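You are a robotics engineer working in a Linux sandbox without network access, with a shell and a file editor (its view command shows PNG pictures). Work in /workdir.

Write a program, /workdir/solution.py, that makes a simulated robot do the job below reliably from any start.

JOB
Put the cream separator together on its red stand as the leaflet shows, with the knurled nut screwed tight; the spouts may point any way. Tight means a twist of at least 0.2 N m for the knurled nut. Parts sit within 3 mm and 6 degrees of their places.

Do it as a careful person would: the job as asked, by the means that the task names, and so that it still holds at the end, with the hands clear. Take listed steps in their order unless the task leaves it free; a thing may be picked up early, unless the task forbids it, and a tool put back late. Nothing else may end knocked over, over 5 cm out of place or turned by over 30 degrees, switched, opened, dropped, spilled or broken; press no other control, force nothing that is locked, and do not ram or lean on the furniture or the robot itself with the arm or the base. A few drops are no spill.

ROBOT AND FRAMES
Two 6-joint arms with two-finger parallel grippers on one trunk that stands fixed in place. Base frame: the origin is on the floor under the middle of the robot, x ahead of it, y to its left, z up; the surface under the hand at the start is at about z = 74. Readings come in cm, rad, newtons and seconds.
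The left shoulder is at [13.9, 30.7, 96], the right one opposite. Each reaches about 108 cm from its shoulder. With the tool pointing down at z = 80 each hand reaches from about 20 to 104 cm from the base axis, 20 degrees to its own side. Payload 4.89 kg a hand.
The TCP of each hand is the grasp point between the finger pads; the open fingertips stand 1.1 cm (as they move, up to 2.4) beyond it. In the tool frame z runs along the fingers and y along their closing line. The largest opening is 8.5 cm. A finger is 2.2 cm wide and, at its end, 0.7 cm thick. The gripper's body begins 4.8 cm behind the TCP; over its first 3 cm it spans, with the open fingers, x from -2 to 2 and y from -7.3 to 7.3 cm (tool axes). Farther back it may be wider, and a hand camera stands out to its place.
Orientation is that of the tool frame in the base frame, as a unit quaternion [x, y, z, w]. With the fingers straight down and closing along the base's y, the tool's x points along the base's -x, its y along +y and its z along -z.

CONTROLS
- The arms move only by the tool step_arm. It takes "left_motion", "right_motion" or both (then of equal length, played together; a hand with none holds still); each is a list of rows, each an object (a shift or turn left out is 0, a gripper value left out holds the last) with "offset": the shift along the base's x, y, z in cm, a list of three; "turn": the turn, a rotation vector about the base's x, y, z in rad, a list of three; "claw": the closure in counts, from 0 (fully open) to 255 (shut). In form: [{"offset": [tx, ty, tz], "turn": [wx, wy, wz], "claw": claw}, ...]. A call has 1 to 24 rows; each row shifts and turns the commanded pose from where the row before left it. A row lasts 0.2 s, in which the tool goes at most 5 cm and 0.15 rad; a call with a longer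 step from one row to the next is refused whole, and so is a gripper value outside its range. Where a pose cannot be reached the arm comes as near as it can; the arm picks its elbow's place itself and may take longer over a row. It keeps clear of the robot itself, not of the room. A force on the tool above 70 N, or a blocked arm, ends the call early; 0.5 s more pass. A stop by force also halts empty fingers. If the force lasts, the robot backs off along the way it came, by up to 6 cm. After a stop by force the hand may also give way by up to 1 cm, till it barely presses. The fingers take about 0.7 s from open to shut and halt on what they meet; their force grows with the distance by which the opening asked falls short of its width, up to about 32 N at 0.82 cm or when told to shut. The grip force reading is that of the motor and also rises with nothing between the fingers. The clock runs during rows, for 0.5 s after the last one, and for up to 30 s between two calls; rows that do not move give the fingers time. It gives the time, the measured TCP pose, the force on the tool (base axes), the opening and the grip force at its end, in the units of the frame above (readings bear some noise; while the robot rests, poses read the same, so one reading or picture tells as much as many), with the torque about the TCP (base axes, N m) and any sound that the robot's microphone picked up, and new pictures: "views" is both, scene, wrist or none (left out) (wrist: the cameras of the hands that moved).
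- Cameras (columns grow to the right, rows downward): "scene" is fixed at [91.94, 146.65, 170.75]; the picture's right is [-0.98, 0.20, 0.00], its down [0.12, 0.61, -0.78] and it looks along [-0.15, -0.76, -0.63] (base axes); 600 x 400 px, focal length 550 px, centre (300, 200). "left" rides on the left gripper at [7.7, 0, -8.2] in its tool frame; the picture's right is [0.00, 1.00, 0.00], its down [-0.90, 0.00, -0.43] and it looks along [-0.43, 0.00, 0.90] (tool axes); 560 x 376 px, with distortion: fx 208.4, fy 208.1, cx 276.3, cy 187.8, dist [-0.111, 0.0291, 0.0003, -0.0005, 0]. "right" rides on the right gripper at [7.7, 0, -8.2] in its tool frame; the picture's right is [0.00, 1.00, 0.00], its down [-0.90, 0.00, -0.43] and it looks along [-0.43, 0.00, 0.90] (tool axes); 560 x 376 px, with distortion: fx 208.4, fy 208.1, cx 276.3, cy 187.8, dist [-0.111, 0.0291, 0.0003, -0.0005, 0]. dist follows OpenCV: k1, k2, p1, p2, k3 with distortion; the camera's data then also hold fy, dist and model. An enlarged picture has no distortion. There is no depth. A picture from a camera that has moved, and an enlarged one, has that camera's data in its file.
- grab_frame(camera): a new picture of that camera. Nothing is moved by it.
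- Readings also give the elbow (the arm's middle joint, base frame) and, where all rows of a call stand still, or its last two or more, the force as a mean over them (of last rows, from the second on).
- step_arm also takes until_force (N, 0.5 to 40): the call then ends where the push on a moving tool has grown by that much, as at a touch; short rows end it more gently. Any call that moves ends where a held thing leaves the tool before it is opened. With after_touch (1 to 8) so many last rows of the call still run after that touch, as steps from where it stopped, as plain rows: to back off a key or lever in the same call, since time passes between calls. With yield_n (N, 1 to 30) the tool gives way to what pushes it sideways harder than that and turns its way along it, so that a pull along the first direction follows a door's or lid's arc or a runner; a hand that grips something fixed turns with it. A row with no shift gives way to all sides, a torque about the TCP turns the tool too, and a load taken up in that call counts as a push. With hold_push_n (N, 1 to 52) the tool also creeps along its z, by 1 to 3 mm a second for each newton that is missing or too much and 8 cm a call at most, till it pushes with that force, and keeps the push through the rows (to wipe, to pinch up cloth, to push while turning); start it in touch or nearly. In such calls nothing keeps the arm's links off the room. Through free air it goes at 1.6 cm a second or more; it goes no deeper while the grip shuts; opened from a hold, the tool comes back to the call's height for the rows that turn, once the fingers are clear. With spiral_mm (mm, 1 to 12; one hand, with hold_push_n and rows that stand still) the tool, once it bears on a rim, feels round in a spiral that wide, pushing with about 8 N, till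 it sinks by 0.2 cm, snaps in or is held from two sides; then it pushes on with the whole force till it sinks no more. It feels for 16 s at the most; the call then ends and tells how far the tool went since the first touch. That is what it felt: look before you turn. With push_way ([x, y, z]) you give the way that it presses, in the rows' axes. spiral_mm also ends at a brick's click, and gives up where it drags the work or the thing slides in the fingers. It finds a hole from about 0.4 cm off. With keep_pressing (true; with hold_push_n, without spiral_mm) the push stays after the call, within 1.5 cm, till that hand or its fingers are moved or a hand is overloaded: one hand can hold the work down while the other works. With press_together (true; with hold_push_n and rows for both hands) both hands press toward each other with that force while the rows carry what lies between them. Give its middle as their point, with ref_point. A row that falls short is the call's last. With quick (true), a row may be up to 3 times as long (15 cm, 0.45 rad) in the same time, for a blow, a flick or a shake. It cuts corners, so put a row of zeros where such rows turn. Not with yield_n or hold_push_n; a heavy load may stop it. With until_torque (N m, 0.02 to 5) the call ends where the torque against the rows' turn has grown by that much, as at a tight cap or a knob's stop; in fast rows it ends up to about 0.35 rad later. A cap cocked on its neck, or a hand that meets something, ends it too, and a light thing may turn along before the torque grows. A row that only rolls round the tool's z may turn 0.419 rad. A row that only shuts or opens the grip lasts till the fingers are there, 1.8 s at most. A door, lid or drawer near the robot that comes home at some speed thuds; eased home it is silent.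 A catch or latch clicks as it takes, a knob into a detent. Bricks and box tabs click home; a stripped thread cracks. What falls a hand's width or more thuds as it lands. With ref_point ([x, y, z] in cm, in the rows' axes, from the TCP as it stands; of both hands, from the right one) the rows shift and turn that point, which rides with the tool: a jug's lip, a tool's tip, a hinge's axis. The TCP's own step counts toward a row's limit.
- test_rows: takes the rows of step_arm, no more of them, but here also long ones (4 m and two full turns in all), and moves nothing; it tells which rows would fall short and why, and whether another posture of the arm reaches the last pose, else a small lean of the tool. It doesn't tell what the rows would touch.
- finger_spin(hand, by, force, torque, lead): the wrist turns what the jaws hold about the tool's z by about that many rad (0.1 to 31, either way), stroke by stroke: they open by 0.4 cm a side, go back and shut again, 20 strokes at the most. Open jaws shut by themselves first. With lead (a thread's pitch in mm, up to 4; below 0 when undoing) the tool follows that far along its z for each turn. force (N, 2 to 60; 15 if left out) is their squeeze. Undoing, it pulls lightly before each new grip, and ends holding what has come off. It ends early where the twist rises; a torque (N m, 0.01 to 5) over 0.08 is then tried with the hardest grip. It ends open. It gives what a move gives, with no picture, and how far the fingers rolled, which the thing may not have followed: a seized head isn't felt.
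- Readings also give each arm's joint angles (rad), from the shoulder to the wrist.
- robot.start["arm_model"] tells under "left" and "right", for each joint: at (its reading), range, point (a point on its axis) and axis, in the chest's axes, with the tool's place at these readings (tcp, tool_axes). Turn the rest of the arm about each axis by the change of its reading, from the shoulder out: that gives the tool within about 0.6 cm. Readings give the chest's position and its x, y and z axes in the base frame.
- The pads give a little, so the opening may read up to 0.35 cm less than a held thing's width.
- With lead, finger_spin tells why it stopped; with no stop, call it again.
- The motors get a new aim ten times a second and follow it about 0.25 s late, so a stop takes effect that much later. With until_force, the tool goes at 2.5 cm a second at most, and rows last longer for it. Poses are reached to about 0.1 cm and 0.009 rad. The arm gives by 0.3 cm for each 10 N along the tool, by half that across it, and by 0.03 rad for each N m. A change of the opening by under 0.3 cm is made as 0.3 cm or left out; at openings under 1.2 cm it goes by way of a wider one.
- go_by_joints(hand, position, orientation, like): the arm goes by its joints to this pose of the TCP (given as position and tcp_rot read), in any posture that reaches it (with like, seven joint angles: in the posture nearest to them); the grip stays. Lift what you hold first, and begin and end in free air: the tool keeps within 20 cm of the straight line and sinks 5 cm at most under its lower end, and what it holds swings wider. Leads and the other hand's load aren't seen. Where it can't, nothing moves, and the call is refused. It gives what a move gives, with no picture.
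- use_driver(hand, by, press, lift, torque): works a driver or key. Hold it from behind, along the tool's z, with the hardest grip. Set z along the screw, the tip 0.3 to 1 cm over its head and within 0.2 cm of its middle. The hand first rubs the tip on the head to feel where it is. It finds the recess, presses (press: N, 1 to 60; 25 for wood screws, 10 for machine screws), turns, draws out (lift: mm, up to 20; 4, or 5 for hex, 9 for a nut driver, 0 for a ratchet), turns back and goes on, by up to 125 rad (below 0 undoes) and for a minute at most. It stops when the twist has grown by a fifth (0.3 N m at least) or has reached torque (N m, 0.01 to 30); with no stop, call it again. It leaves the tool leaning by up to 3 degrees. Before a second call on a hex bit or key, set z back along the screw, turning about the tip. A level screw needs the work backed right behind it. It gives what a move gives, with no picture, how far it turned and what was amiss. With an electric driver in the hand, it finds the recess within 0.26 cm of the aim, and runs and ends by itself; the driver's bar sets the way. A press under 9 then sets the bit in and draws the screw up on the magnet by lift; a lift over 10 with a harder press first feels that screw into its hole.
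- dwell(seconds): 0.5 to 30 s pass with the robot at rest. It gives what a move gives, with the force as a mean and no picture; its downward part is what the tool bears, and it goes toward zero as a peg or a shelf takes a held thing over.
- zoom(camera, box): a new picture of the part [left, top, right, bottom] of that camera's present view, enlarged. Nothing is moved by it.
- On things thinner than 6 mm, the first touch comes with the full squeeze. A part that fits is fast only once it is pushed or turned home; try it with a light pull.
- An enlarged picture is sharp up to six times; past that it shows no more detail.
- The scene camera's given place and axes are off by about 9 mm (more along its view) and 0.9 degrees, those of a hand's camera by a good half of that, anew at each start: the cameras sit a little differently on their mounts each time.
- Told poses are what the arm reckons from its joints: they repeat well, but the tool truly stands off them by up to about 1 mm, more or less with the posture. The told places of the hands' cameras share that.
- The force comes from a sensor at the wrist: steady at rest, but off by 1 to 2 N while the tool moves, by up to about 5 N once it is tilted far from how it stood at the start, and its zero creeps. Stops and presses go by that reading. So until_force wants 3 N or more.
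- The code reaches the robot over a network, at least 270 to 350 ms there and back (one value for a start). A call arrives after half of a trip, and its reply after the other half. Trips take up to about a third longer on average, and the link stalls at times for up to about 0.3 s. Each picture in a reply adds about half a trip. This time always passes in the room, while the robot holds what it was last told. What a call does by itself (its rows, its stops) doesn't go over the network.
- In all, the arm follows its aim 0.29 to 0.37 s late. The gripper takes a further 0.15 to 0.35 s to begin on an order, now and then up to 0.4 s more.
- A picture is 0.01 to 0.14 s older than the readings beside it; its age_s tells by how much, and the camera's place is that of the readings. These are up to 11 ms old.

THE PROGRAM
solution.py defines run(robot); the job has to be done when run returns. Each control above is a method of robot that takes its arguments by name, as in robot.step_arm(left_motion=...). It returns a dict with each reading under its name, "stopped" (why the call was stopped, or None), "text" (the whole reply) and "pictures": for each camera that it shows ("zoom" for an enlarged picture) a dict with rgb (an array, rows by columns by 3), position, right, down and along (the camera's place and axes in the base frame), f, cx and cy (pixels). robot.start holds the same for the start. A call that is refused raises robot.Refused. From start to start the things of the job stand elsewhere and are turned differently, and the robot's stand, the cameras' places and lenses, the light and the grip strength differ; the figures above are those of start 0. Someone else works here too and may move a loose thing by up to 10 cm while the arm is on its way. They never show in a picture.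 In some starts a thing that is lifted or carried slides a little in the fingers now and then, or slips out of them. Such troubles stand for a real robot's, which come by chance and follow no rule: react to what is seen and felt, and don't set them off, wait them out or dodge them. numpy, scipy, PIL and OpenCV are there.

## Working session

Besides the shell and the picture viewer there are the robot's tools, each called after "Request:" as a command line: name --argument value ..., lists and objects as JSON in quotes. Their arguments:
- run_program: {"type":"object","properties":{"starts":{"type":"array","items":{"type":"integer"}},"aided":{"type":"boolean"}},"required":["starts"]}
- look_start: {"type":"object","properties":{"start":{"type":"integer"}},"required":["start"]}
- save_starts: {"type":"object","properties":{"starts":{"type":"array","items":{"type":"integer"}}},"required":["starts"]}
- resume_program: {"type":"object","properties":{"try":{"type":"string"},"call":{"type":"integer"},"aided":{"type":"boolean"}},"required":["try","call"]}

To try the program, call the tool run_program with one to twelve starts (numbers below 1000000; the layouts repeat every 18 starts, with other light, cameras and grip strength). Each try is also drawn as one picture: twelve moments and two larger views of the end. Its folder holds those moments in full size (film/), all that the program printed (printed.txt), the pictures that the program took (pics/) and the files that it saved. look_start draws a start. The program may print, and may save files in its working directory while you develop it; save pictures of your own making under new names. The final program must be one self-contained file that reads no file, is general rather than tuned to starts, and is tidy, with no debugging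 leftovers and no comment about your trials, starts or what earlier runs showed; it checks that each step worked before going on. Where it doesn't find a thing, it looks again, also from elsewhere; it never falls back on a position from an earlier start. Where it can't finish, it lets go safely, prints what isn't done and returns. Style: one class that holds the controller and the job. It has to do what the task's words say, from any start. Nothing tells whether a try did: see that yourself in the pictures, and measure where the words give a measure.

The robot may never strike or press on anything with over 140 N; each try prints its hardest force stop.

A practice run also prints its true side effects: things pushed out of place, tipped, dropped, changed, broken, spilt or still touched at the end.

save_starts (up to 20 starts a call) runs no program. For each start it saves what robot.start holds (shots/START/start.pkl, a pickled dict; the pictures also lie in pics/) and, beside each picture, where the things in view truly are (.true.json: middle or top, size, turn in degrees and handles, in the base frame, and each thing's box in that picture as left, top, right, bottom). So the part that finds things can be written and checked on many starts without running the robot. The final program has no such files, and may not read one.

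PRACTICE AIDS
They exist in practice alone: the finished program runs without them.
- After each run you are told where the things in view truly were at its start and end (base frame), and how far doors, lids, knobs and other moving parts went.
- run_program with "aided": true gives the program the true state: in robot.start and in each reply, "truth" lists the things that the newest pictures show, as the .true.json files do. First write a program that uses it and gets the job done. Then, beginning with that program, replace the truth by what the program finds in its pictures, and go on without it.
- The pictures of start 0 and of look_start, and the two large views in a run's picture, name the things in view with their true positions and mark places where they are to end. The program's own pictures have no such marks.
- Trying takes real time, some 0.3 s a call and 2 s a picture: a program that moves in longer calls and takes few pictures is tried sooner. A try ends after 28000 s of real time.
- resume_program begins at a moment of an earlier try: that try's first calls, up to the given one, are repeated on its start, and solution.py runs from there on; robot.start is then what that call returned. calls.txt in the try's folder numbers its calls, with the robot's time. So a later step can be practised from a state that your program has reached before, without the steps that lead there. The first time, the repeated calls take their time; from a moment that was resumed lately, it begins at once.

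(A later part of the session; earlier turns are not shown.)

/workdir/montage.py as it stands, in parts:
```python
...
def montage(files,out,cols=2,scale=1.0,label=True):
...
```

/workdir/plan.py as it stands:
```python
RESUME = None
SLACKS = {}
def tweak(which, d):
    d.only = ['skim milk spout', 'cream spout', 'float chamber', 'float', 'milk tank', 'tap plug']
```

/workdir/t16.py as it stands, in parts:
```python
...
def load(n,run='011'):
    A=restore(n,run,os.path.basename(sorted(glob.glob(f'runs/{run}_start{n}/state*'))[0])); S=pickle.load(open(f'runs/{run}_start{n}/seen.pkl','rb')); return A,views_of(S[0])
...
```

```bash
cd /workdir; cat dev.py; cat vt.py; cat t11.py; cat ed.py; nproc
```

```text
# ===== development wrapper (not part of the final program) =====
import pickle, time, traceback, os
np.set_printoptions(precision=2, suppress=True, linewidth=200)
exec(open('/workdir/plan.py').read())
LOG = open('log.txt', 'w')
class Counted:
    def __init__(s, robot): s.r = robot; s.start = robot.start; s.Refused = robot.Refused; s.n = 0; s.truth = None
    def __getattr__(s, name):
        def call(**k):
            s.n += 1; r = getattr(s.r, name)(**k)
            if r.get('truth'): s.truth = r['truth']
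            return r
        return call
class Dev(Assembler):
    quiet = False; bestq = 0; drops = {}; fallen = []; go_on = False
    def say(s, *a): print(f"{s.robot.n:3d} {s.state['time_s']:5.0f}", *a, file=LOG, flush=True)
    def true(s, kind, p):
        kind = {'plug foot': 'tap plug', 'tube': 'milk tank'}.get(kind, kind); T = [t for t in s.robot.truth or [] if t['name'] == kind]
        if not T: return ''
        t = min(T, key=lambda t: np.hypot(t['centre'][0] - p[0], t['centre'][1] - p[1]) + abs(t['foot_top_z'][0] - p[2]))
        a = np.radians(t['yaw']); c = np.array(t['centre'][:2]) - ((t['size'][0] - 11.15) / 2 * np.array([np.cos(a), np.sin(a)]) if 'spout' in kind else 0)
        return f"TRUE {c} {t['foot_top_z']} tilt {t['tilt']} yaw {t['yaw']}"
    def view_of(s, picture, camera):
        v = super().view_of(picture, camera); v.n = s.robot.n; return v
    def fit(s, kind, pose, views, spread, axes=None, others=(), tries=2500):
        P, q = super().fit(kind, pose, views, spread, axes, others, tries)
        if s.quiet: s.bestq = max(s.bestq, q)
        elif tries > 100:
            d = P[:3, 3] - pose[:3, 3]
            s.say('   fit', kind, f'q{q:.2f}', P[:3, 3], 'd', d, 'tilt', np.degrees(swing(P[:3, 2])[:2]).round(1), s.true(kind, P[:3, 3]))
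            s.fits.append(dict(n=s.robot.n, kind=kind, pose=pose, P=P, q=q, spread=spread, axes=axes, others=others, cal=s.mount_error, tool=s.tool(), gap=s.gap(),
                               views=[{k: v for k, v in vars(w).items() if k != 'fields'} for w in views]))
            v = views[0]; im = v.rgb[:, :, ::-1].copy()
            for u in s.project(v, carry(P, s.contour(kind, P, v, others)[0])): cv2.circle(im, (int(round(u[0])), int(round(u[1]))), 1, (0, 255, 0), -1)
            cv2.imwrite(f"f{s.robot.n:03d}_{kind.replace(' ', '')[:9]}.png", im)
        return P, q
    def play(s, rows, hand=None, **o):
        h = hand or s.hand; r = super().play(rows, hand, **o)
        if r or o or (rows and 'claw' in rows[0] and len(rows) == 1):
            s.say('   play', h[0], len(rows), *[f'{k[6:]}={v}' for k, v in o.items()], s.tool(h)[:3, 3], 'F', *s.state[h + '_wrist_force'], 'T', *s.state[h + '_torque'], 'gap', s.gap(h), '| STOP ' + r[11:55] if r else '')
        for line in s.state.get('text', '').split('\n') if rows else []:
            if 'sound' in line.lower() or 'heard' in line.lower() or 'short' in line.lower(): s.say('   text', line[:200])
        return r
    def recognise(s, views, fallen=False):
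        n = len(s.waiting); super().recognise(views, fallen)
        s.say('recognise', '|'.join(f'{t.kind[:8]} {t.pose[0,3]:.1f},{t.pose[1,3]:.1f}' for t in s.waiting[n:]), 'MISSING', s.missing())
        s.seen.append([{k: v for k, v in vars(w).items() if k != 'fields'} for w in views])
    def calibrate(s, views):
        r = super().calibrate(views); s.say('calibrate', r, s.stack[0].pose[:3, 3], s.mount_error * [1, 1, 1, 57, 57, 57]); return r
    def with_heading(s, kind, pose, views):
        P = super().with_heading(kind, pose, views)
        if 'pipe' in PARTS[kind] or 'ring' in kind: s.say('   heading', kind, round(np.degrees(np.arctan2(P[1, 0], P[0, 0]))), s.true(kind, P[:3, 3])[-9:])
        return P
    def shows_rubber(s, view, pose):
        s.say('   redness', s.colours(view, carry(pose, circle(3.57, .3, np.arange(12) * np.pi / 6)), s.bodies()[1:2])[:, 0], 'steel', s.colours(view, carry(pose, circle(2.6, .6, np.arange(6) * np.pi / 3)), s.bodies()[1:2])[:, 0])
        return super().shows_rubber(view, pose)
    def find_leaflet(s, views):
        r = super().find_leaflet(views); s.say('leaflet', round(r, 2), s.leaflet[:2, 3], np.degrees(np.arctan2(*s.leaflet[1::-1, 0])).round(1)); return r
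    def plan_grip(s, thing):
        g = super().plan_grip(thing); s.say('  grip', thing.kind, s.poses_of((thing.pose @ g)[None], s.hand)[0]); return g
    def lower(s, d, f, slow=1.3):
        r = super().lower(d, f, slow)
        if s.held: s.say('  lowered', r, 'foot over table %.2f' % ((s.tool() @ s.held.grip)[2, 3] - s.table), 'seat %.2f' % (s.held.goal[2, 3] - s.table))
        return r
    def hover(s, h): super().hover(h); s.say('  hover', h, (s.tool() @ s.held.grip - s.held.goal)[:3, 3], s.tool()[:3, 3])
    def drag(s, sp, p): s.say('  DRAG', sp.pose[:3, 3], s.poses_of(p[None], s.hand)[0], s.pipe_pinch(sp, sp.pose)[1]); super().drag(sp, p); s.say('  dragged', sp.pose[:3, 3])
    def swing_pipe(s, sp): s.say('  SWING'); s.save('swing'); super().swing_pipe(sp); s.say('  swung', sp.pose[:3, 3], round(np.degrees(np.arctan2(*sp.pose[1::-1, 0]))))
    def plan_sweep(s, sp, pts):
        w = super().plan_sweep(sp, pts); s.say('  sweep', None if w is None else (s.room_without(sp, w, 1.8), w[0, :3, 2], w[-1, :3, 2])); return w
    def inspect(s, thing, lifted=0.):
        r = super().inspect(thing, lifted); s.say('  inspect', thing.kind, r, 'miss', thing.pose[:3, 3] - s.seat_of(thing.kind)[:3, 3]); return r
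    def save(s, name):
        pickle.dump({k: v for k, v in vars(s).items() if k not in ('robot', 'state', 'sections', 'fits', 'seen') and not callable(v)}, open(f'state{s.robot.n + s.base:03d}_{name}.pkl', 'wb'))
    def spot_fallen(s, kind, around, views):
        t = time.time(); n = len(s.waiting); s.save('fallen'); s.fallen.append((s.robot.n, kind, around, [{k: v for k, v in vars(w).items() if k != 'fields'} for w in views], s.robot.truth))
        s.quiet = True; super().spot_fallen(kind, around, views); s.quiet = False
        P = s.waiting[-1].pose if len(s.waiting) > n else None
        s.say('FALLEN', kind, around, None if P is None else (carry(P, UP[None] * extent(kind)[1] / 2)[0], 'low %.2f tilt %.0f' % (lowest(kind, P), np.degrees(np.arccos(P[2, 2])))), 'best q %.2f' % s.bestq, '%.0f s' % (time.time() - t), s.true(kind, around)); s.bestq = 0
    def travel(s, goal, hand=None, gap=None):
        if s.held and s.drops.get(s.held.kind) and not hasattr(s.held, 'safe'):
            k = s.held.kind; row = s.drops[k].pop(0)
            if row is not None:
                rows = s.rows_along(s.route(goal, s.hand, s.gap()), .7)[:row + 4]; rows[min(row, len(rows) - 1)]['claw'] = s.counts(PARTS[k]['grip'][3] + .9)
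                s.play(rows); s.play(s.rows_by(2 * UP, 1)); s.play([{'claw': 255}]); s.say('DROP', k, row, s.tool()[:3, 3]); s.check_hold()
            s.held.safe = True
        return super().travel(goal, hand, gap)
    def add(s, kind):
        if s.skip: s.skip -= 1; return
        global SLACK
        if s.only is not None:
            if kind not in s.only: return
            s.only.remove(kind)
        s.say('ADD', kind); s.save(kind.replace(' ', '')); SLACK = SLACKS.get(kind, .22)
        try: super().add(kind)
        except LookupError as e:
            if not s.go_on: raise
            s.say('GIVEUP', e); s.lost_at.clear(); s.empty_places.clear(); s.held = None; s.gone.append(kind); s.waiting = [t for t in s.waiting if t.kind != kind or s.at_rest(kind, t.pose)]
    def tighten(s):
        if s.stack[-1].kind != 'knurled nut' or s.no_tighten: return
        s.say('TIGHTEN'); s.save('tighten'); super().tighten()
    def missing(s):
        kinds = list(FULL)
        for k in [t.kind for t in s.stack[1:] + s.waiting] + s.gone:
            if k in kinds: kinds.remove(k)
        return kinds
    def survey(s):
        if not RESUME: return super().survey()
        vars(s).update({k: v for k, v in pickle.load(open(RESUME, 'rb')).items() if k not in ('skip', 'no_tighten', 'base', 'only')})
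        s.skip = len(s.stack) - 1; s.base = int(os.path.basename(RESUME)[5:8]); s.no_tighten = 'tighten' not in RESUME and 'knurled nut' in [t.kind for t in s.stack]
FULL = list(ORDER)
_print = print
def run(robot):
    global print
    which = None
    for n in map(int, os.listdir('/workdir/shots')):
        if np.allclose(pickle.load(open(f'/workdir/shots/{n}/start.pkl', 'rb'))['pictures']['scene']['position'], robot.start['pictures'].get('scene', {}).get('position', 0), atol=.02): which = n
    d = Dev(Counted(robot)); d.fits = []; d.seen = []; d.skip = 0; d.base = 0; d.no_tighten = False; d.only = None; d.gone = []
    tweak(which, d)
    def both(*a, **k):
        _print(*a, **k)
        if 'file' not in k: d.say('PRINT', *a)
    print = both
    try: d.run()
    except Exception: d.say(traceback.format_exc())
    d.save('end'); d.say('END')
    pickle.dump(d.fallen, open('fallen.pkl', 'wb')); pickle.dump(d.fits, open('fits.pkl', 'wb')); pickle.dump(d.seen, open('seen.pkl', 'wb'))
    _print(' ' * 1500)
import sys,pickle,json,time,importlib,numpy as np,cv2
from types import SimpleNamespace as NS
src=''.join(open('/workdir/src/'+f).read() for f in sorted(__import__('os').listdir('/workdir/src')) if f.endswith('.py'))
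open('/workdir/sep.py','w').write(src)
import sep; from sep import *
def load(run): return {e['name']:e for e in pickle.load(open(f'/workdir/runs/{run}/log.pkl','rb'))}
def make(s):
    st=pickle.load(open(f'/workdir/shots/{s%18}/start.pkl','rb')); A=Assembler(NS(start=st))
    if s%18 in(3,4,7): A.hand,A.helper='right','left'
    return A
def truth(s):
    T={}
    for c in('left','right','scene'):
        for t in json.load(open(f'/workdir/shots/{s%18}/pics/000_{c}.true.json'))['things']:
            p=np.array([*t['centre'][:2],t['foot_top_z'][0]]); a=np.radians(t['yaw'])
            if 'spout' in t['name']: p[:2]-=(t['size'][0]-11.15)/2*np.array([np.cos(a),np.sin(a)])
            T[t['name'],tuple(t['centre'])]=(t['name'],p,a)
    return list(T.values())
def V(A,e): A.state=e['st']; return A.view_of(e['pic'],e['hand'])
def overlay(A,v,bodies,sc=1.5):
    im=cv2.resize(v.rgb[:,:,::-1].copy(),None,fx=sc,fy=sc,interpolation=cv2.INTER_CUBIC)
    for i,(k,P) in enumerate(bodies):
        pts,_=A.contour(k,P,v,bodies[:i]+bodies[i+1:])
        for u in A.project(v,carry(P,pts)): cv2.circle(im,tuple(np.round((u+.5)*sc-.5).astype(int).tolist()),1,(0,255,0),-1)
    return im
def sheet(ims,cols,name='/workdir/tmp/a.png'):
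    h=max(i.shape[0] for i in ims); w=max(i.shape[1] for i in ims); out=np.zeros((h*-(-len(ims)//cols),w*cols,3),np.uint8)
    for n,i in enumerate(ims): out[n//cols*h:n//cols*h+i.shape[0],n%cols*w:n%cols*w+i.shape[1]]=i
    cv2.imwrite(name,out)
np.set_printoptions(precision=2,suppress=True,linewidth=170)
from vt import *
import os,warnings; warnings.simplefilter("ignore")
np.set_printoptions(precision=2,suppress=True,linewidth=200)
def restore(n,run,state):
    A=make(n); vars(A).update({k:v for k,v in pickle.load(open(f'runs/{run}_start{n}/{state}','rb')).items()}); return A
def views_of(lst): return [NS(**v,fields={}) for v in lst]
if __name__=='__main__':
  import glob
  for n in (0,1,5,8):
    A=restore(n,'010',os.path.basename(sorted(glob.glob(f'runs/010_start{n}/state*'))[0])); S=pickle.load(open(f'runs/010_start{n}/seen.pkl','rb')); V_=views_of(S[0])
    print('start',n,len(V_))
    for kind,p,a in truth(n):
        foot=np.array(p,float)
        near=sorted((v for v in V_ if A.in_sight(v,foot[None]+UP*extent(kind)[1])[0]),key=lambda v:norm(A.eye(v)[:2,3]-foot[:2])/v.focal[0])[:3]
        pose,q=A.fit(kind,frame(foot),near,(.3,.3,0,0,0,0),tries=60)
        r,h,t=TINTS[kind]; ang=np.arange(24)*np.pi/12; around=np.r_[pose[:2,3],74]+circle(extent(kind)[0]+2,0,ang)
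        f=[np.nanmedian(A.colours(v,carry(pose,circle(r,h,ang)),[(kind,pose)]),0)-np.nanmedian(A.colours(v,around,[(kind,pose)]),0) for v in near]
        print(f'  {kind:16s} q{q:.2f} tint {A.tint_match(kind,pose,near):.2f}',np.nanmean(f,0),t,len(near))
def sub(p,*pairs):
    s=open(p).read()
    for a,b in zip(pairs[::2],pairs[1::2]):
        assert s.count(a)==1,(p,a,s.count(a))
        s=s.replace(a,b)
    open(p,'w').write(s)
def block(p,start,end,new):
    s=open(p).read(); i=s.index(start); j=s.index(end,i) if end else len(s); open(p,'w').write(s[:i]+new+s[j:])
2
```

View /workdir/start0/pics/000_scene.png

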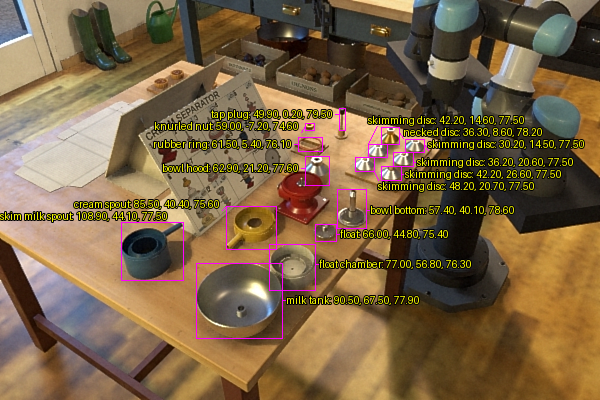

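```bash
cd /workdir; for n in 0 1 2 3 5 6 8 9 10 11 12 13; do echo "== $n"; grep -E "DROP|FALLEN|GIVEUP" runs/014_start$n/log.txt | cut -c1-200; done
```

```text
== 0
 45    89 DROP rubber ring 0 [63.54  2.36 95.87]
 80   147 GIVEUP the rubber ring could not be fitted
 89   165 DROP skimming disc 0 [48.32 20.73 98.21]
114   215 DROP skimming disc 3 [ 47.73  27.99 101.52]
139   266 DROP skimming disc 5 [ 53.28  22.   101.67]
166   319 DROP necked disc 0 [ 36.26   8.63 101.64]
259   494 GIVEUP the necked disc could not be fitted
268   512 DROP bowl hood 2 [ 56.57  22.14 105.88]
358   686 GIVEUP the bowl hood could not be fitted
367   703 DROP knurled nut 1 [57.82 -5.99 96.81]
== 1
 33    59 DROP bowl bottom 0 [54.34 38.61 98.55]
 58   102 DROP rubber ring 1 [59.65  5.91 99.12]
 84   160 DROP skimming disc 1 [ 47.95  17.61 101.6 ]
109   210 DROP skimming disc 4 [ 49.7   25.71 101.71]
134   262 DROP skimming disc 6 [ 53.98  20.03 101.72]
150   290 FALLEN skimming disc [104.52  50.23  74.02] (array([113.79,  48.75,  78.3 ]), 'low 76.76 tilt 135') best q 0.71 19 s TRUE [69.7 32.9] [83.9, 86.0] tilt 0 yaw -131.0
150   290 GIVEUP the skimming disc could not be fitted
159   330 DROP necked disc 1 [ 37.56   4.04 105.01]
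193   394 DROP bowl hood 3 [ 59.19  26.06 108.5 ]
202   402 FALLEN bowl hood [59.23 26.5  74.02] None best q 0.36 14 s TRUE [86.5  8.7] [0.0, 7.2] tilt 0 yaw 72.0
217   435 GIVEUP the bowl hood is nowhere to be seen
226   455 DROP knurled nut 2 [59.2  -9.57 99.84]
== 2
 46    89 DROP rubber ring 2 [ 63.65  -1.69 102.34]
 81   150 GIVEUP the rubber ring could not be fitted
 90   170 DROP skimming disc 2 [ 48.76  18.47 101.6 ]
114   223 DROP skimming disc 5 [ 52.34  27.11 101.67]
139   278 DROP skimming disc 7 [ 54.88  22.12 101.71]
153   296 FALLEN skimming disc [97.21 44.99 74.01] (array([90.44, 38.86, 76.56]), 'low 73.87 tilt 102') best q 0.71 20 s TRUE [69.6 32.8] [83.9, 86.0] tilt 0 yaw -159.0
153   296 GIVEUP the skimming disc could not be fitted
162   338 DROP necked disc 2 [ 36.27   7.64 104.78]
253   525 GIVEUP the necked disc could not be fitted
262   544 DROP bowl hood 4 [ 61.97  27.1  108.55]
356   738 GIVEUP the bowl hood could not be fitted
365   756 DROP knurled nut 3 [ 54.71 -11.76 102.91]
== 3
 46    86 DROP rubber ring 2 [ 47.08 -30.74 102.39]
 71   137 DROP skimming disc 2 [ 50.88 -23.42 101.51]
 96   188 DROP skimming disc 5 [ 60.6  -20.4  101.61]
110   205 FALLEN skimming disc [102.39 -33.33  74.  ] None best q 0.63 20 s TRUE [ 72.5 -26.1] [83.9, 86.0] tilt 0 yaw -170.0
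124   244 FALLEN skimming disc [102.39 -33.33  74.  ] None best q 0.64 20 s TRUE [ 72.5 -26.1] [83.9, 86.0] tilt 0 yaw -170.0
252   458 DROP skimming disc 7 [ 59.31 -24.57 101.71]
295   554 GIVEUP the skimming disc could not be fitted
304   572 DROP necked disc 2 [ 33.82 -21.65 104.96]
313   582 FALLEN necked disc [ 32.33 -21.49  74.  ] (array([ 31.37, -21.62,  78.31]), 'low 74.94 tilt 49') best q 0.81 18 s TRUE [ 31.3 -21.5] [74.9, 82.2] tilt 47 yaw 172.0
337   651 DROP bowl hood 4 [ 53.19 -31.53 103.03]
364   702 DROP knurled nut 3 [ 39.78 -51.64 102.89]
== 5
 33    63 DROP bowl bottom 1 [ 52.94  32.06 101.39]
 57   107 DROP rubber ring 3 [ 59.29   8.07 102.35]
 87   170 DROP skimming disc 3 [ 52.53  19.12 101.52]
112   222 DROP skimming disc 6 [ 55.8   26.95 101.65]
408   603 GIVEUP the skimming disc could not be fitted
418   626 DROP skimming disc 0 [42.66  9.2  98.3 ]
443   680 DROP necked disc 3 [ 41.76   7.02 104.88]
470   732 DROP bowl hood 0 [59.28 25.91 89.99]
496   786 DROP knurled nut 4 [ 57.57  -6.37 102.84]
== 6
 46    88 DROP rubber ring 4 [ 69.49   5.13 102.27]
 49    92 GIVEUP the rubber ring could not be fitted
 58   112 DROP skimming disc 4 [ 54.79  20.86 101.61]
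 83   163 DROP skimming disc 0 [42.42 21.58 98.39]
108   215 DROP skimming disc 1 [ 42.42   9.5  101.53]
117   224 FALLEN skimming disc [42.44  9.54 74.01] (array([42.51,  9.37, 76.31]), 'low 74.77 tilt 136') best q 0.84 17 s TRUE [41.3  9.8] [74.8, 80.9] tilt 41 yaw -121.0
117   224 GIVEUP the skimming disc could not be fitted
126   261 DROP necked disc 4 [ 43.6   9.8 104.9]
135   270 FALLEN necked disc [40.06  6.64 74.01] (array([35.75,  2.7 , 76.5 ]), 'low 74.36 tilt 147') best q 0.82 22 s TRUE [36.7  3.8] [74.4, 82.7] tilt 48 yaw -92.0
135   270 GIVEUP the necked disc could not be fitted
144   309 DROP bowl hood 1 [ 60.6   20.42 102.38]
237   492 GIVEUP the bowl hood could not be fitted
246   511 DROP knurled nut 5 [ 48.14  -4.28 102.87]
== 8
 33    60 DROP bowl bottom 2 [ 53.72  31.1  101.32]
 58   108 DROP rubber ring 5 [ 59.71  16.45 102.2 ]
 83   167 DROP skimming disc 5 [ 59.83  24.03 101.56]
107   213 GIVEUP the skimming disc could not be fitted
116   233 DROP skimming disc 1 [ 43.95  21.23 101.63]
141   285 DROP skimming disc 2 [ 46.06  11.18 101.55]
166   337 DROP necked disc 5 [ 47.11  11.68 104.79]
198   393 FALLEN necked disc [69.43 32.96 74.  ] (array([70.66, 30.95, 79.56]), 'low 77.45 tilt 156') best q 0.72 21 s TRUE [69.6 32.9] [84.9, 88.5] tilt 0 yaw -154.0
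198   393 GIVEUP the necked disc could not be fitted
216   446 DROP bowl hood 2 [ 61.43  24.07 105.38]
235   471 FALLEN bowl hood [61.23 24.03 74.  ] None best q 0.37 12 s TRUE [-3.5 48.4] [-2.6, 8.9] tilt 120 yaw 130.0
250   504 GIVEUP the bowl hood is nowhere to be seen
259   526 DROP knurled nut 6 [ 58.56   1.22 102.8 ]
352   687 GIVEUP the knurled nut could not be fitted
== 9
 37    74 DROP skim milk spout 0 [108.15  50.12  98.1 ]
 70   140 DROP cream spout 1 [77.35 49.61 98.67]
 98   188 DROP float chamber 2 [ 72.29  59.44 102.49]
107   196 FALLEN float chamber [72.24 54.14 74.  ] None best q 0.47 12 s TRUE [ 99.8 214.9] [0.0, 4.7] tilt 0 yaw -162.0
122   228 GIVEUP the float chamber is nowhere to be seen
== 10
 43    91 DROP skim milk spout 2 [104.71  54.17 105.77]
 80   165 DROP cream spout 3 [ 80.51  45.47 101.83]
118   231 DROP float chamber 4 [ 68.33  61.88 103.  ]
144   285 DROP float 3 [55.33 57.18 99.88]
153   296 FALLEN float [58.27 51.54 73.98] None best q 0.41 11 s TRUE [17.6 23.7] [-1.5, 4.4] tilt 143 yaw 69.0
168   329 GIVEUP the float is nowhere to be seen
177   348 DROP milk tank 2 [ 84.24  51.37 103.52]
205   399 DROP tap plug 2 [ 53.21  -1.44 111.5 ]
== 11
 37    71 DROP skim milk spout 4 [ 97.2   52.93 112.44]
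 69   133 DROP cream spout 0 [79.49 48.21 93.84]
 96   179 DROP float chamber 1 [75.24 59.09 99.33]
121   228 DROP float 5 [ 65.1   52.48 101.14]
130   237 FALLEN float [64.64 48.72 74.01] None best q 0.38 11 s TRUE [24.7 95.2] [0.0, 2.8] tilt 0 yaw -155.0
145   268 GIVEUP the float is nowhere to be seen
154   288 DROP milk tank 4 [ 78.92  53.47 109.1 ]
179   336 DROP tap plug 4 [ 50.69  -5.78 118.24]
188   347 FALLEN tap plug [50.74 -5.82 74.01] (array([45.87, -9.17, 77.26]), 'low 73.90 tilt 127') best q 0.55 21 s TRUE [45.3 -9.2] [73.5, 76.0] tilt 87 yaw 35.0
188   347 GIVEUP the tap plug could not be fitted
== 12
 37    72 DROP skim milk spout 1 [103.09  55.83  96.92]
 70   138 DROP cream spout 2 [ 88.12  36.97 101.8 ]
103   190 DROP float chamber 3 [ 79.56  51.48 100.8 ]
127   236 DROP float 2 [ 63.91  45.73 100.78]
152   291 DROP milk tank 1 [ 76.66  69.89 100.82]
179   339 DROP tap plug 1 [ 50.71  -0.1  108.12]
234   451 GIVEUP the plug does not sit upright in the tank
== 13
 37    73 DROP skim milk spout 3 [102.69  49.7  101.02]
 69   140 DROP cream spout 4 [ 84.77  37.24 101.78]
 97   188 DROP float chamber 0 [78.29 52.89 96.36]
122   237 DROP float 4 [ 66.06  48.21 105.03]
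147   288 DROP milk tank 3 [ 77.7   56.64 106.28]
174   338 DROP tap plug 3 [ 45.88  -1.83 114.81]
```

```bash
cd /workdir; for d in runs/013_start*; do echo "== $d"; grep -E "PRINT" $d/log.txt | cut -c1-160; done; for d in runs/021_start*; do echo "== $d"; grep -E "PRINT" $d/log.txt | cut -c1-160 | head -8; done
```

```text
== runs/013_start18
142   313 PRINT Trying again: the knurled nut is not where it was
288   687 PRINT The separator is put together.
== runs/013_start20
 30    58 PRINT Trying again: the fingers did not close on the bowl bottom
 32    60 PRINT Trying again: the bowl bottom is not where it was
162   343 PRINT Trying again: the knurled nut slipped from the fingers
304   687 PRINT The separator is put together.
== runs/013_start21
 41    86 PRINT Trying again: the right hand did not get where it should
 44    90 PRINT Trying again: the right hand did not get where it should
 47    94 PRINT Trying again: the right hand did not get where it should
 50    98 PRINT Trying again: the right hand did not get where it should
 53   102 PRINT Trying again: the right hand did not get where it should
 56   105 PRINT Trying again: the right hand did not get where it should
 59   109 PRINT Trying again: the right hand did not get where it should
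 59   109 PRINT Not finished: the rubber ring could not be fitted. Not fitted: rubber ring, skimming disc, skimming disc, skimming disc, skimming disc, skimming
== runs/013_start22
312   770 PRINT The separator is put together.
== runs/013_start23
277   661 PRINT The separator is put together.
== runs/013_start24
281   651 PRINT The separator is put together.
== runs/013_start25
230   596 PRINT Trying again: the skim milk spout slipped from the fingers
324   800 PRINT The separator is put together.
== runs/013_start27
 30    60 PRINT Trying again: the fingers did not close on the bowl bottom
 32    61 PRINT Trying again: the bowl bottom is not where it was
159   349 PRINT Trying again: the knurled nut slipped from the fingers
316   732 PRINT The separator is put together.
== runs/013_start32
226   548 PRINT Trying again: the fingers did not close on the float chamber
228   550 PRINT Trying again: the float chamber is not where it was
266   620 PRINT Trying again: the float slipped from the fingers
312   719 PRINT The separator is put together.
== runs/013_start33
279   676 PRINT The separator is put together.
== runs/013_start34
 59   127 PRINT Trying again: the skimming disc slipped from the fingers
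128   270 PRINT Trying again: the skimming disc is not where it was
145   297 PRINT Trying again: the skimming disc is not where it was
162   324 PRINT Trying again: the skimming disc is not where it was
179   350 PRINT Trying again: the skimming disc is not where it was
196   376 PRINT Trying again: the skimming disc is not where it was
213   402 PRINT Trying again: the skimming disc is not where it was
230   428 PRINT Trying again: the skimming disc is not where it was
230   428 PRINT Not finished: the skimming disc could not be fitted. Not fitted: skimming disc, necked disc, bowl hood, knurled nut, skim milk spout, cream spou
== runs/013_start35
289   682 PRINT The separator is put together.
== runs/021_start12
123   256 PRINT The separator is put together.
== runs/021_start27
129   264 PRINT The separator is put together.
== runs/021_start36
119   250 PRINT The separator is put together.
== runs/021_start37
 85   181 PRINT Trying again: the milk tank is not where it was
 94   190 PRINT Trying again: the milk tank is out of reach
 94   190 PRINT Trying again: the milk tank is out of reach
 94   190 PRINT Trying again: the milk tank is out of reach
 94   190 PRINT Trying again: the milk tank is out of reach
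 94   190 PRINT Trying again: the milk tank is out of reach
 94   190 PRINT Trying again: the milk tank is out of reach
 94   190 PRINT Not finished: the milk tank could not be fitted. Not fitted: skimming disc, skimming disc, skimming disc, necked disc, bowl hood, knurled nut, s
== runs/021_start38
 72   149 PRINT Trying again: the float is not where it was
127   259 PRINT The separator is put together.
== runs/021_start41
 35    75 PRINT Trying again: the skim milk spout slipped from the fingers
132   287 PRINT The separator is put together.
== runs/021_start42
119   257 PRINT The separator is put together.
== runs/021_start44
 30    65 PRINT Trying again: the skim milk spout is not where it was
127   271 PRINT The separator is put together.
== runs/021_start45
123   261 PRINT The separator is put together.
== runs/021_start46
127   259 PRINT The separator is put together.
== runs/021_start47
116   234 PRINT The separator is put together.
== runs/021_start49
122   246 PRINT The separator is put together.
```

```bash
cd /workdir; ls runs/014_start6 | head -60 | tr '\n' ' '; echo; sed -n '/DROP rubber/,/GIVEUP/p' runs/014_start6/log.txt | cut -c1-190; sed -n '/DROP skimming disc 5/,/GIVEUP/p' runs/014_start8/log.txt | cut -c1-190; sed -n '/DROP rubber/,/GIVEUP/p' runs/014_start0/log.txt | cut -c1-190 | head -24; cat montage.py
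```

```text
calls.txt f018_stand.png f026_bowlbotto.png f032_bowlbotto.png f037_bowlbotto.png f039_rubberrin.png f051_skimmingd.png f063_skimmingd.png f069_skimmingd.png f074_skimmingd.png f076_skimmingd.png f088_skimmingd.png f094_skimmingd.png f099_skimmingd.png f101_skimmingd.png f119_neckeddis.png f137_bowlhood.png f149_bowlhood.png f155_bowlhood.png f160_bowlhood.png f162_bowlhood.png f164_bowlhood.png f170_bowlhood.png f175_bowlhood.png f177_bowlhood.png f179_bowlhood.png f185_bowlhood.png f190_bowlhood.png f192_bowlhood.png f194_bowlhood.png f200_bowlhood.png f205_bowlhood.png f207_bowlhood.png f209_bowlhood.png f215_bowlhood.png f220_bowlhood.png f222_bowlhood.png f224_bowlhood.png f230_bowlhood.png f235_bowlhood.png f237_bowlhood.png f239_knurlednu.png f251_knurlednu.png f258_knurlednu.png f263_knurlednu.png fallen.pkl film film.png fits.pkl log.txt pics printed.txt seen.pkl solution.py state024_bowlbottom.pkl state037_rubberring.pkl state049_skimmingdisc.pkl state074_skimmingdisc.pkl state099_skimmingdisc.pkl state117_fallen.pkl 
 46    88 DROP rubber ring 4 [ 69.49   5.13 102.27]
 46    88 PRINT Trying again: the rubber ring slipped from the fingers
 49    92    heading rubber ring 0 aw -127.0
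 49    92 recognise rubber r 67.3,-1.0 MISSING []
 49    92 PRINT Trying again: the rubber ring is out of reach
 49    92 PRINT Trying again: the rubber ring is out of reach
 49    92 PRINT Trying again: the rubber ring is out of reach
 49    92 PRINT Trying again: the rubber ring is out of reach
 49    92 PRINT Trying again: the rubber ring is out of reach
 49    92 PRINT Trying again: the rubber ring is out of reach
 49    92 GIVEUP the rubber ring could not be fitted
 83   167 DROP skimming disc 5 [ 59.83  24.03 101.56]
 83   167 PRINT Trying again: the skimming disc slipped from the fingers
 86   169 recognise skimming 53.0,23.8 MISSING []
 86   169   grip skimming disc [52.99 23.82 76.    0.26 -0.   -0.  ]
 88   173    fit skimming disc q0.88 [53.02 23.85 73.96] d [ 0.03  0.03 -0.04] tilt [-0.  0.] TRUE [52.9 23.9] [74.0, 76.0] tilt 0 yaw -138.0
 88   173    fit skimming disc q0.89 [53.03 23.85 73.92] d [ 0.04  0.03 -0.08] tilt [-0.3  0.2] TRUE [52.9 23.9] [74.0, 76.0] tilt 0 yaw -138.0
 90   179    play l 6 force=8 [52.98 23.8  76.03] F 0.3 -0.4 0.8 T 0.04 0.05 0.02 gap 7.15 
 91   183    play l 1 [53.25 23.68 78.19] F -0.5 0.0 21.9 T -0.07 0.05 0.04 gap 2.27 | STOP row 1 (left hand): the force on the tool pas
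 92   187 PRINT Trying again: the fingers did not close on the skimming disc
 92   187   grip skimming disc [53.02 23.85 75.96  0.26 -0.    0.  ]
 94   189    fit skimming disc q0.86 [53.18 23.75 73.93] d [ 0.16 -0.1  -0.03] tilt [-0.  0.] TRUE [53.1 23.8] [74.0, 76.0] tilt 0 yaw -142.0
 94   189    fit skimming disc q0.87 [53.18 23.74 73.9 ] d [ 0.17 -0.1  -0.06] tilt [-0.3  0.2] TRUE [53.1 23.8] [74.0, 76.0] tilt 0 yaw -142.0
 96   195    play l 6 force=8 [53.18 23.76 75.96] F 0.0 -0.4 0.2 T 0.06 0.0 0.02 gap 7.23 
 97   197    play l 1 [53.18 23.75 75.98] F 0.1 0.3 -0.1 T -0.05 0.01 0.02 gap 5.68 
 99   205    play l 21 [69.78 32.83 96.23] F -0.9 0.5 0.7 T -0.07 -0.13 0.01 gap 3.52 | STOP row 21 (left hand): the held thing left the 
100   205    fit skimming disc q0.13 [70.51 32.62 94.33] d [ 0.73 -0.2   0.13] tilt [1.6 5.5] TRUE [67.   9.4] [73.9, 80.2] tilt 65 yaw 93.0
101   205    fit skimming disc q0.26 [69.69 32.94 93.94] d [-0.08  0.12 -0.25] tilt [ 6.  28.9] TRUE [65.1  8.6] [74.0, 77.0] tilt 9 yaw 127.0
104   211    play l 16 force=5 [69.82 32.82 94.18] F -0.5 0.2 0.6 T -0.05 -0.05 0.01 gap 0.0 | STOP row 3 (left hand): the force on the tool cha
104   211 PRINT Trying again: the skimming disc slipped from the fingers
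107   213 recognise skimming 65.3,8.2 MISSING []
107   213 PRINT Trying again: the skimming disc is out of reach
107   213 PRINT Trying again: the skimming disc is out of reach
107   213 PRINT Trying again: the skimming disc is out of reach
107   213 PRINT Trying again: the skimming disc is out of reach
107   213 GIVEUP the skimming disc could not be fitted
 45    89 DROP rubber ring 0 [63.54  2.36 95.87]
 45    89 PRINT Trying again: the rubber ring slipped from the fingers
 48    94    heading rubber ring 0 aw -138.0
 48    94 recognise rubber r 62.4,5.3 MISSING []
 48    94   grip rubber ring [59.76  2.76 76.52 -1.05  0.    0.8 ]
 50    98    fit rubber ring q0.52 [62.15  6.21 74.  ] d [-0.25  0.87  0.01] tilt [ 0. -0.] TRUE [62.   5.3] [76.0, 76.3] tilt 0 yaw -138.0
 50    98    fit rubber ring q0.90 [62.02  5.49 75.72] d [-0.38  0.15  1.72] tilt [ 0.3 -0.8] TRUE [62.   5.3] [76.0, 76.3] tilt 0 yaw -138.0
 50    98   grip rubber ring [65.56  4.57 77.84 -1.56  0.02  0.8 ]
 52   102    fit rubber ring q0.87 [61.96  5.51 75.76] d [-0.05  0.01  0.04] tilt [ 0.3 -0.8] TRUE [62.   5.3] [76.0, 76.3] tilt 0 yaw -138.0
 54   106    play l 4 force=8 [65.55  4.5  78.45] F -0.7 -0.2 0.2 T 0.13 -0.05 -0.06 gap 1.8 | STOP row 4 (left hand): the force on the tool cha
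 55   108 PRINT Trying again: the fingers met something over the rubber ring
 55   108   grip rubber ring [65.51  4.58 77.88 -1.56  0.02  0.8 ]
 57   109    fit rubber ring q0.89 [61.97  5.51 75.8 ] d [0.01 0.   0.03] tilt [ 0.3 -0.8] TRUE [62.   5.3] [76.0, 76.3] tilt 0 yaw -138.0
 59   114    play l 4 force=8 [65.48  4.57 78.45] F -1.1 -0.4 0.5 T 0.15 -0.07 -0.08 gap 1.8 | STOP row 4 (left hand): the force on the tool cha
 60   115 PRINT Trying again: the fingers met something over the rubber ring
 60   115   grip rubber ring [65.52  4.58 77.91 -1.56  0.02  0.8 ]
 62   117    fit rubber ring q0.89 [61.99  5.49 75.82] d [ 0.02 -0.02  0.02] tilt [ 0.3 -0.8] TRUE [62.   5.3] [76.0, 76.3] tilt 0 yaw -138.0
 64   122    play l 4 force=8 [65.58  4.58 78.43] F -1.1 -0.2 0.2 T 0.13 -0.09 -0.11 gap 1.8 | STOP row 4 (left hand): the force on the tool cha
 65   123 PRINT Trying again: the fingers met something over the rubber ring
 65   123   grip rubber ring [65.54  4.56 77.94 -1.56  0.02  0.8 ]
 67   125    fit rubber ring q0.89 [61.99  5.48 75.84] d [ 0.   -0.    0.02] tilt [ 0.3 -0.8] TRUE [62.   5.3] [76.0, 76.3] tilt 0 yaw -138.0
 69   130    play l 4 force=8 [65.56  4.6  78.44] F -0.3 -1.1 1.0 T 0.09 -0.05 -0.04 gap 1.8 | STOP row 4 (left hand): the force on the tool cha
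 70   131 PRINT Trying again: the fingers met something over the rubber ring
 70   131   grip rubber ring [65.54  4.56 77.95 -1.56  0.02  0.8 ]
import sys, cv2, numpy as np
def montage(files,out,cols=2,scale=1.0,label=True):
    ims=[]
    for f in files:
        im=cv2.imread(f) if isinstance(f,str) else f
        if scale!=1: im=cv2.resize(im,None,fx=scale,fy=scale,interpolation=cv2.INTER_AREA if scale<1 else cv2.INTER_CUBIC)
        if label and isinstance(f,str): cv2.putText(im,f.split('/')[-1][:-4],(3,14),0,0.45,(0,255,255),1)
        ims.append(im)
    H=max(i.shape[0] for i in ims);W=max(i.shape[1] for i in ims)
    R=-(-len(ims)//cols)
    M=np.zeros((R*H,cols*W,3),np.uint8)
    for k,i in enumerate(ims): M[k//cols*H:k//cols*H+i.shape[0],k%cols*W:k%cols*W+i.shape[1]]=i
    cv2.imwrite(out,M)
if __name__=='__main__':
    montage(sys.argv[4:],sys.argv[1],int(sys.argv[2]),float(sys.argv[3]))
```

```bash
cd /workdir; ls runs/014_start6/pics | sed -n '14,50p' | tr '\n' ' '; python3 - <<'E'
import pickle,cv2,numpy as np
from montage import montage
ims=[]
for n,i in ((6,0),(6,1),(3,2),(11,1)):
    F=pickle.load(open(f'runs/014_start{n}/fallen.pkl','rb'))
    for v in F[i][3][:2]: ims.append(v['rgb'][:,:,::-1].copy())
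S=pickle.load(open('runs/014_start6/seen.pkl','rb')); ims.append(S[1][-1]['rgb'][:,:,::-1].copy())
montage(ims,'tmp/a.png',3,1.0)
E
```

```text
008_zoom.png 011_left.json 011_left.png 012_zoom.json 012_zoom.png 014_zoom.json 014_zoom.png 017_zoom.json 017_zoom.png 019_zoom.json 019_zoom.png 022_zoom.json 022_zoom.png 024_left.json 024_left.png 025_zoom.json 025_zoom.png 028_left.json 028_left.png 029_zoom.json 029_zoom.png 032_zoom.json 032_zoom.png 040_zoom.json 040_zoom.png 046_zoom.json 046_zoom.png 049_zoom.json 049_zoom.png 061_left.json 061_left.png 062_zoom.json 062_zoom.png 064_zoom.json 064_zoom.png 076_left.json 076_left.png 
```

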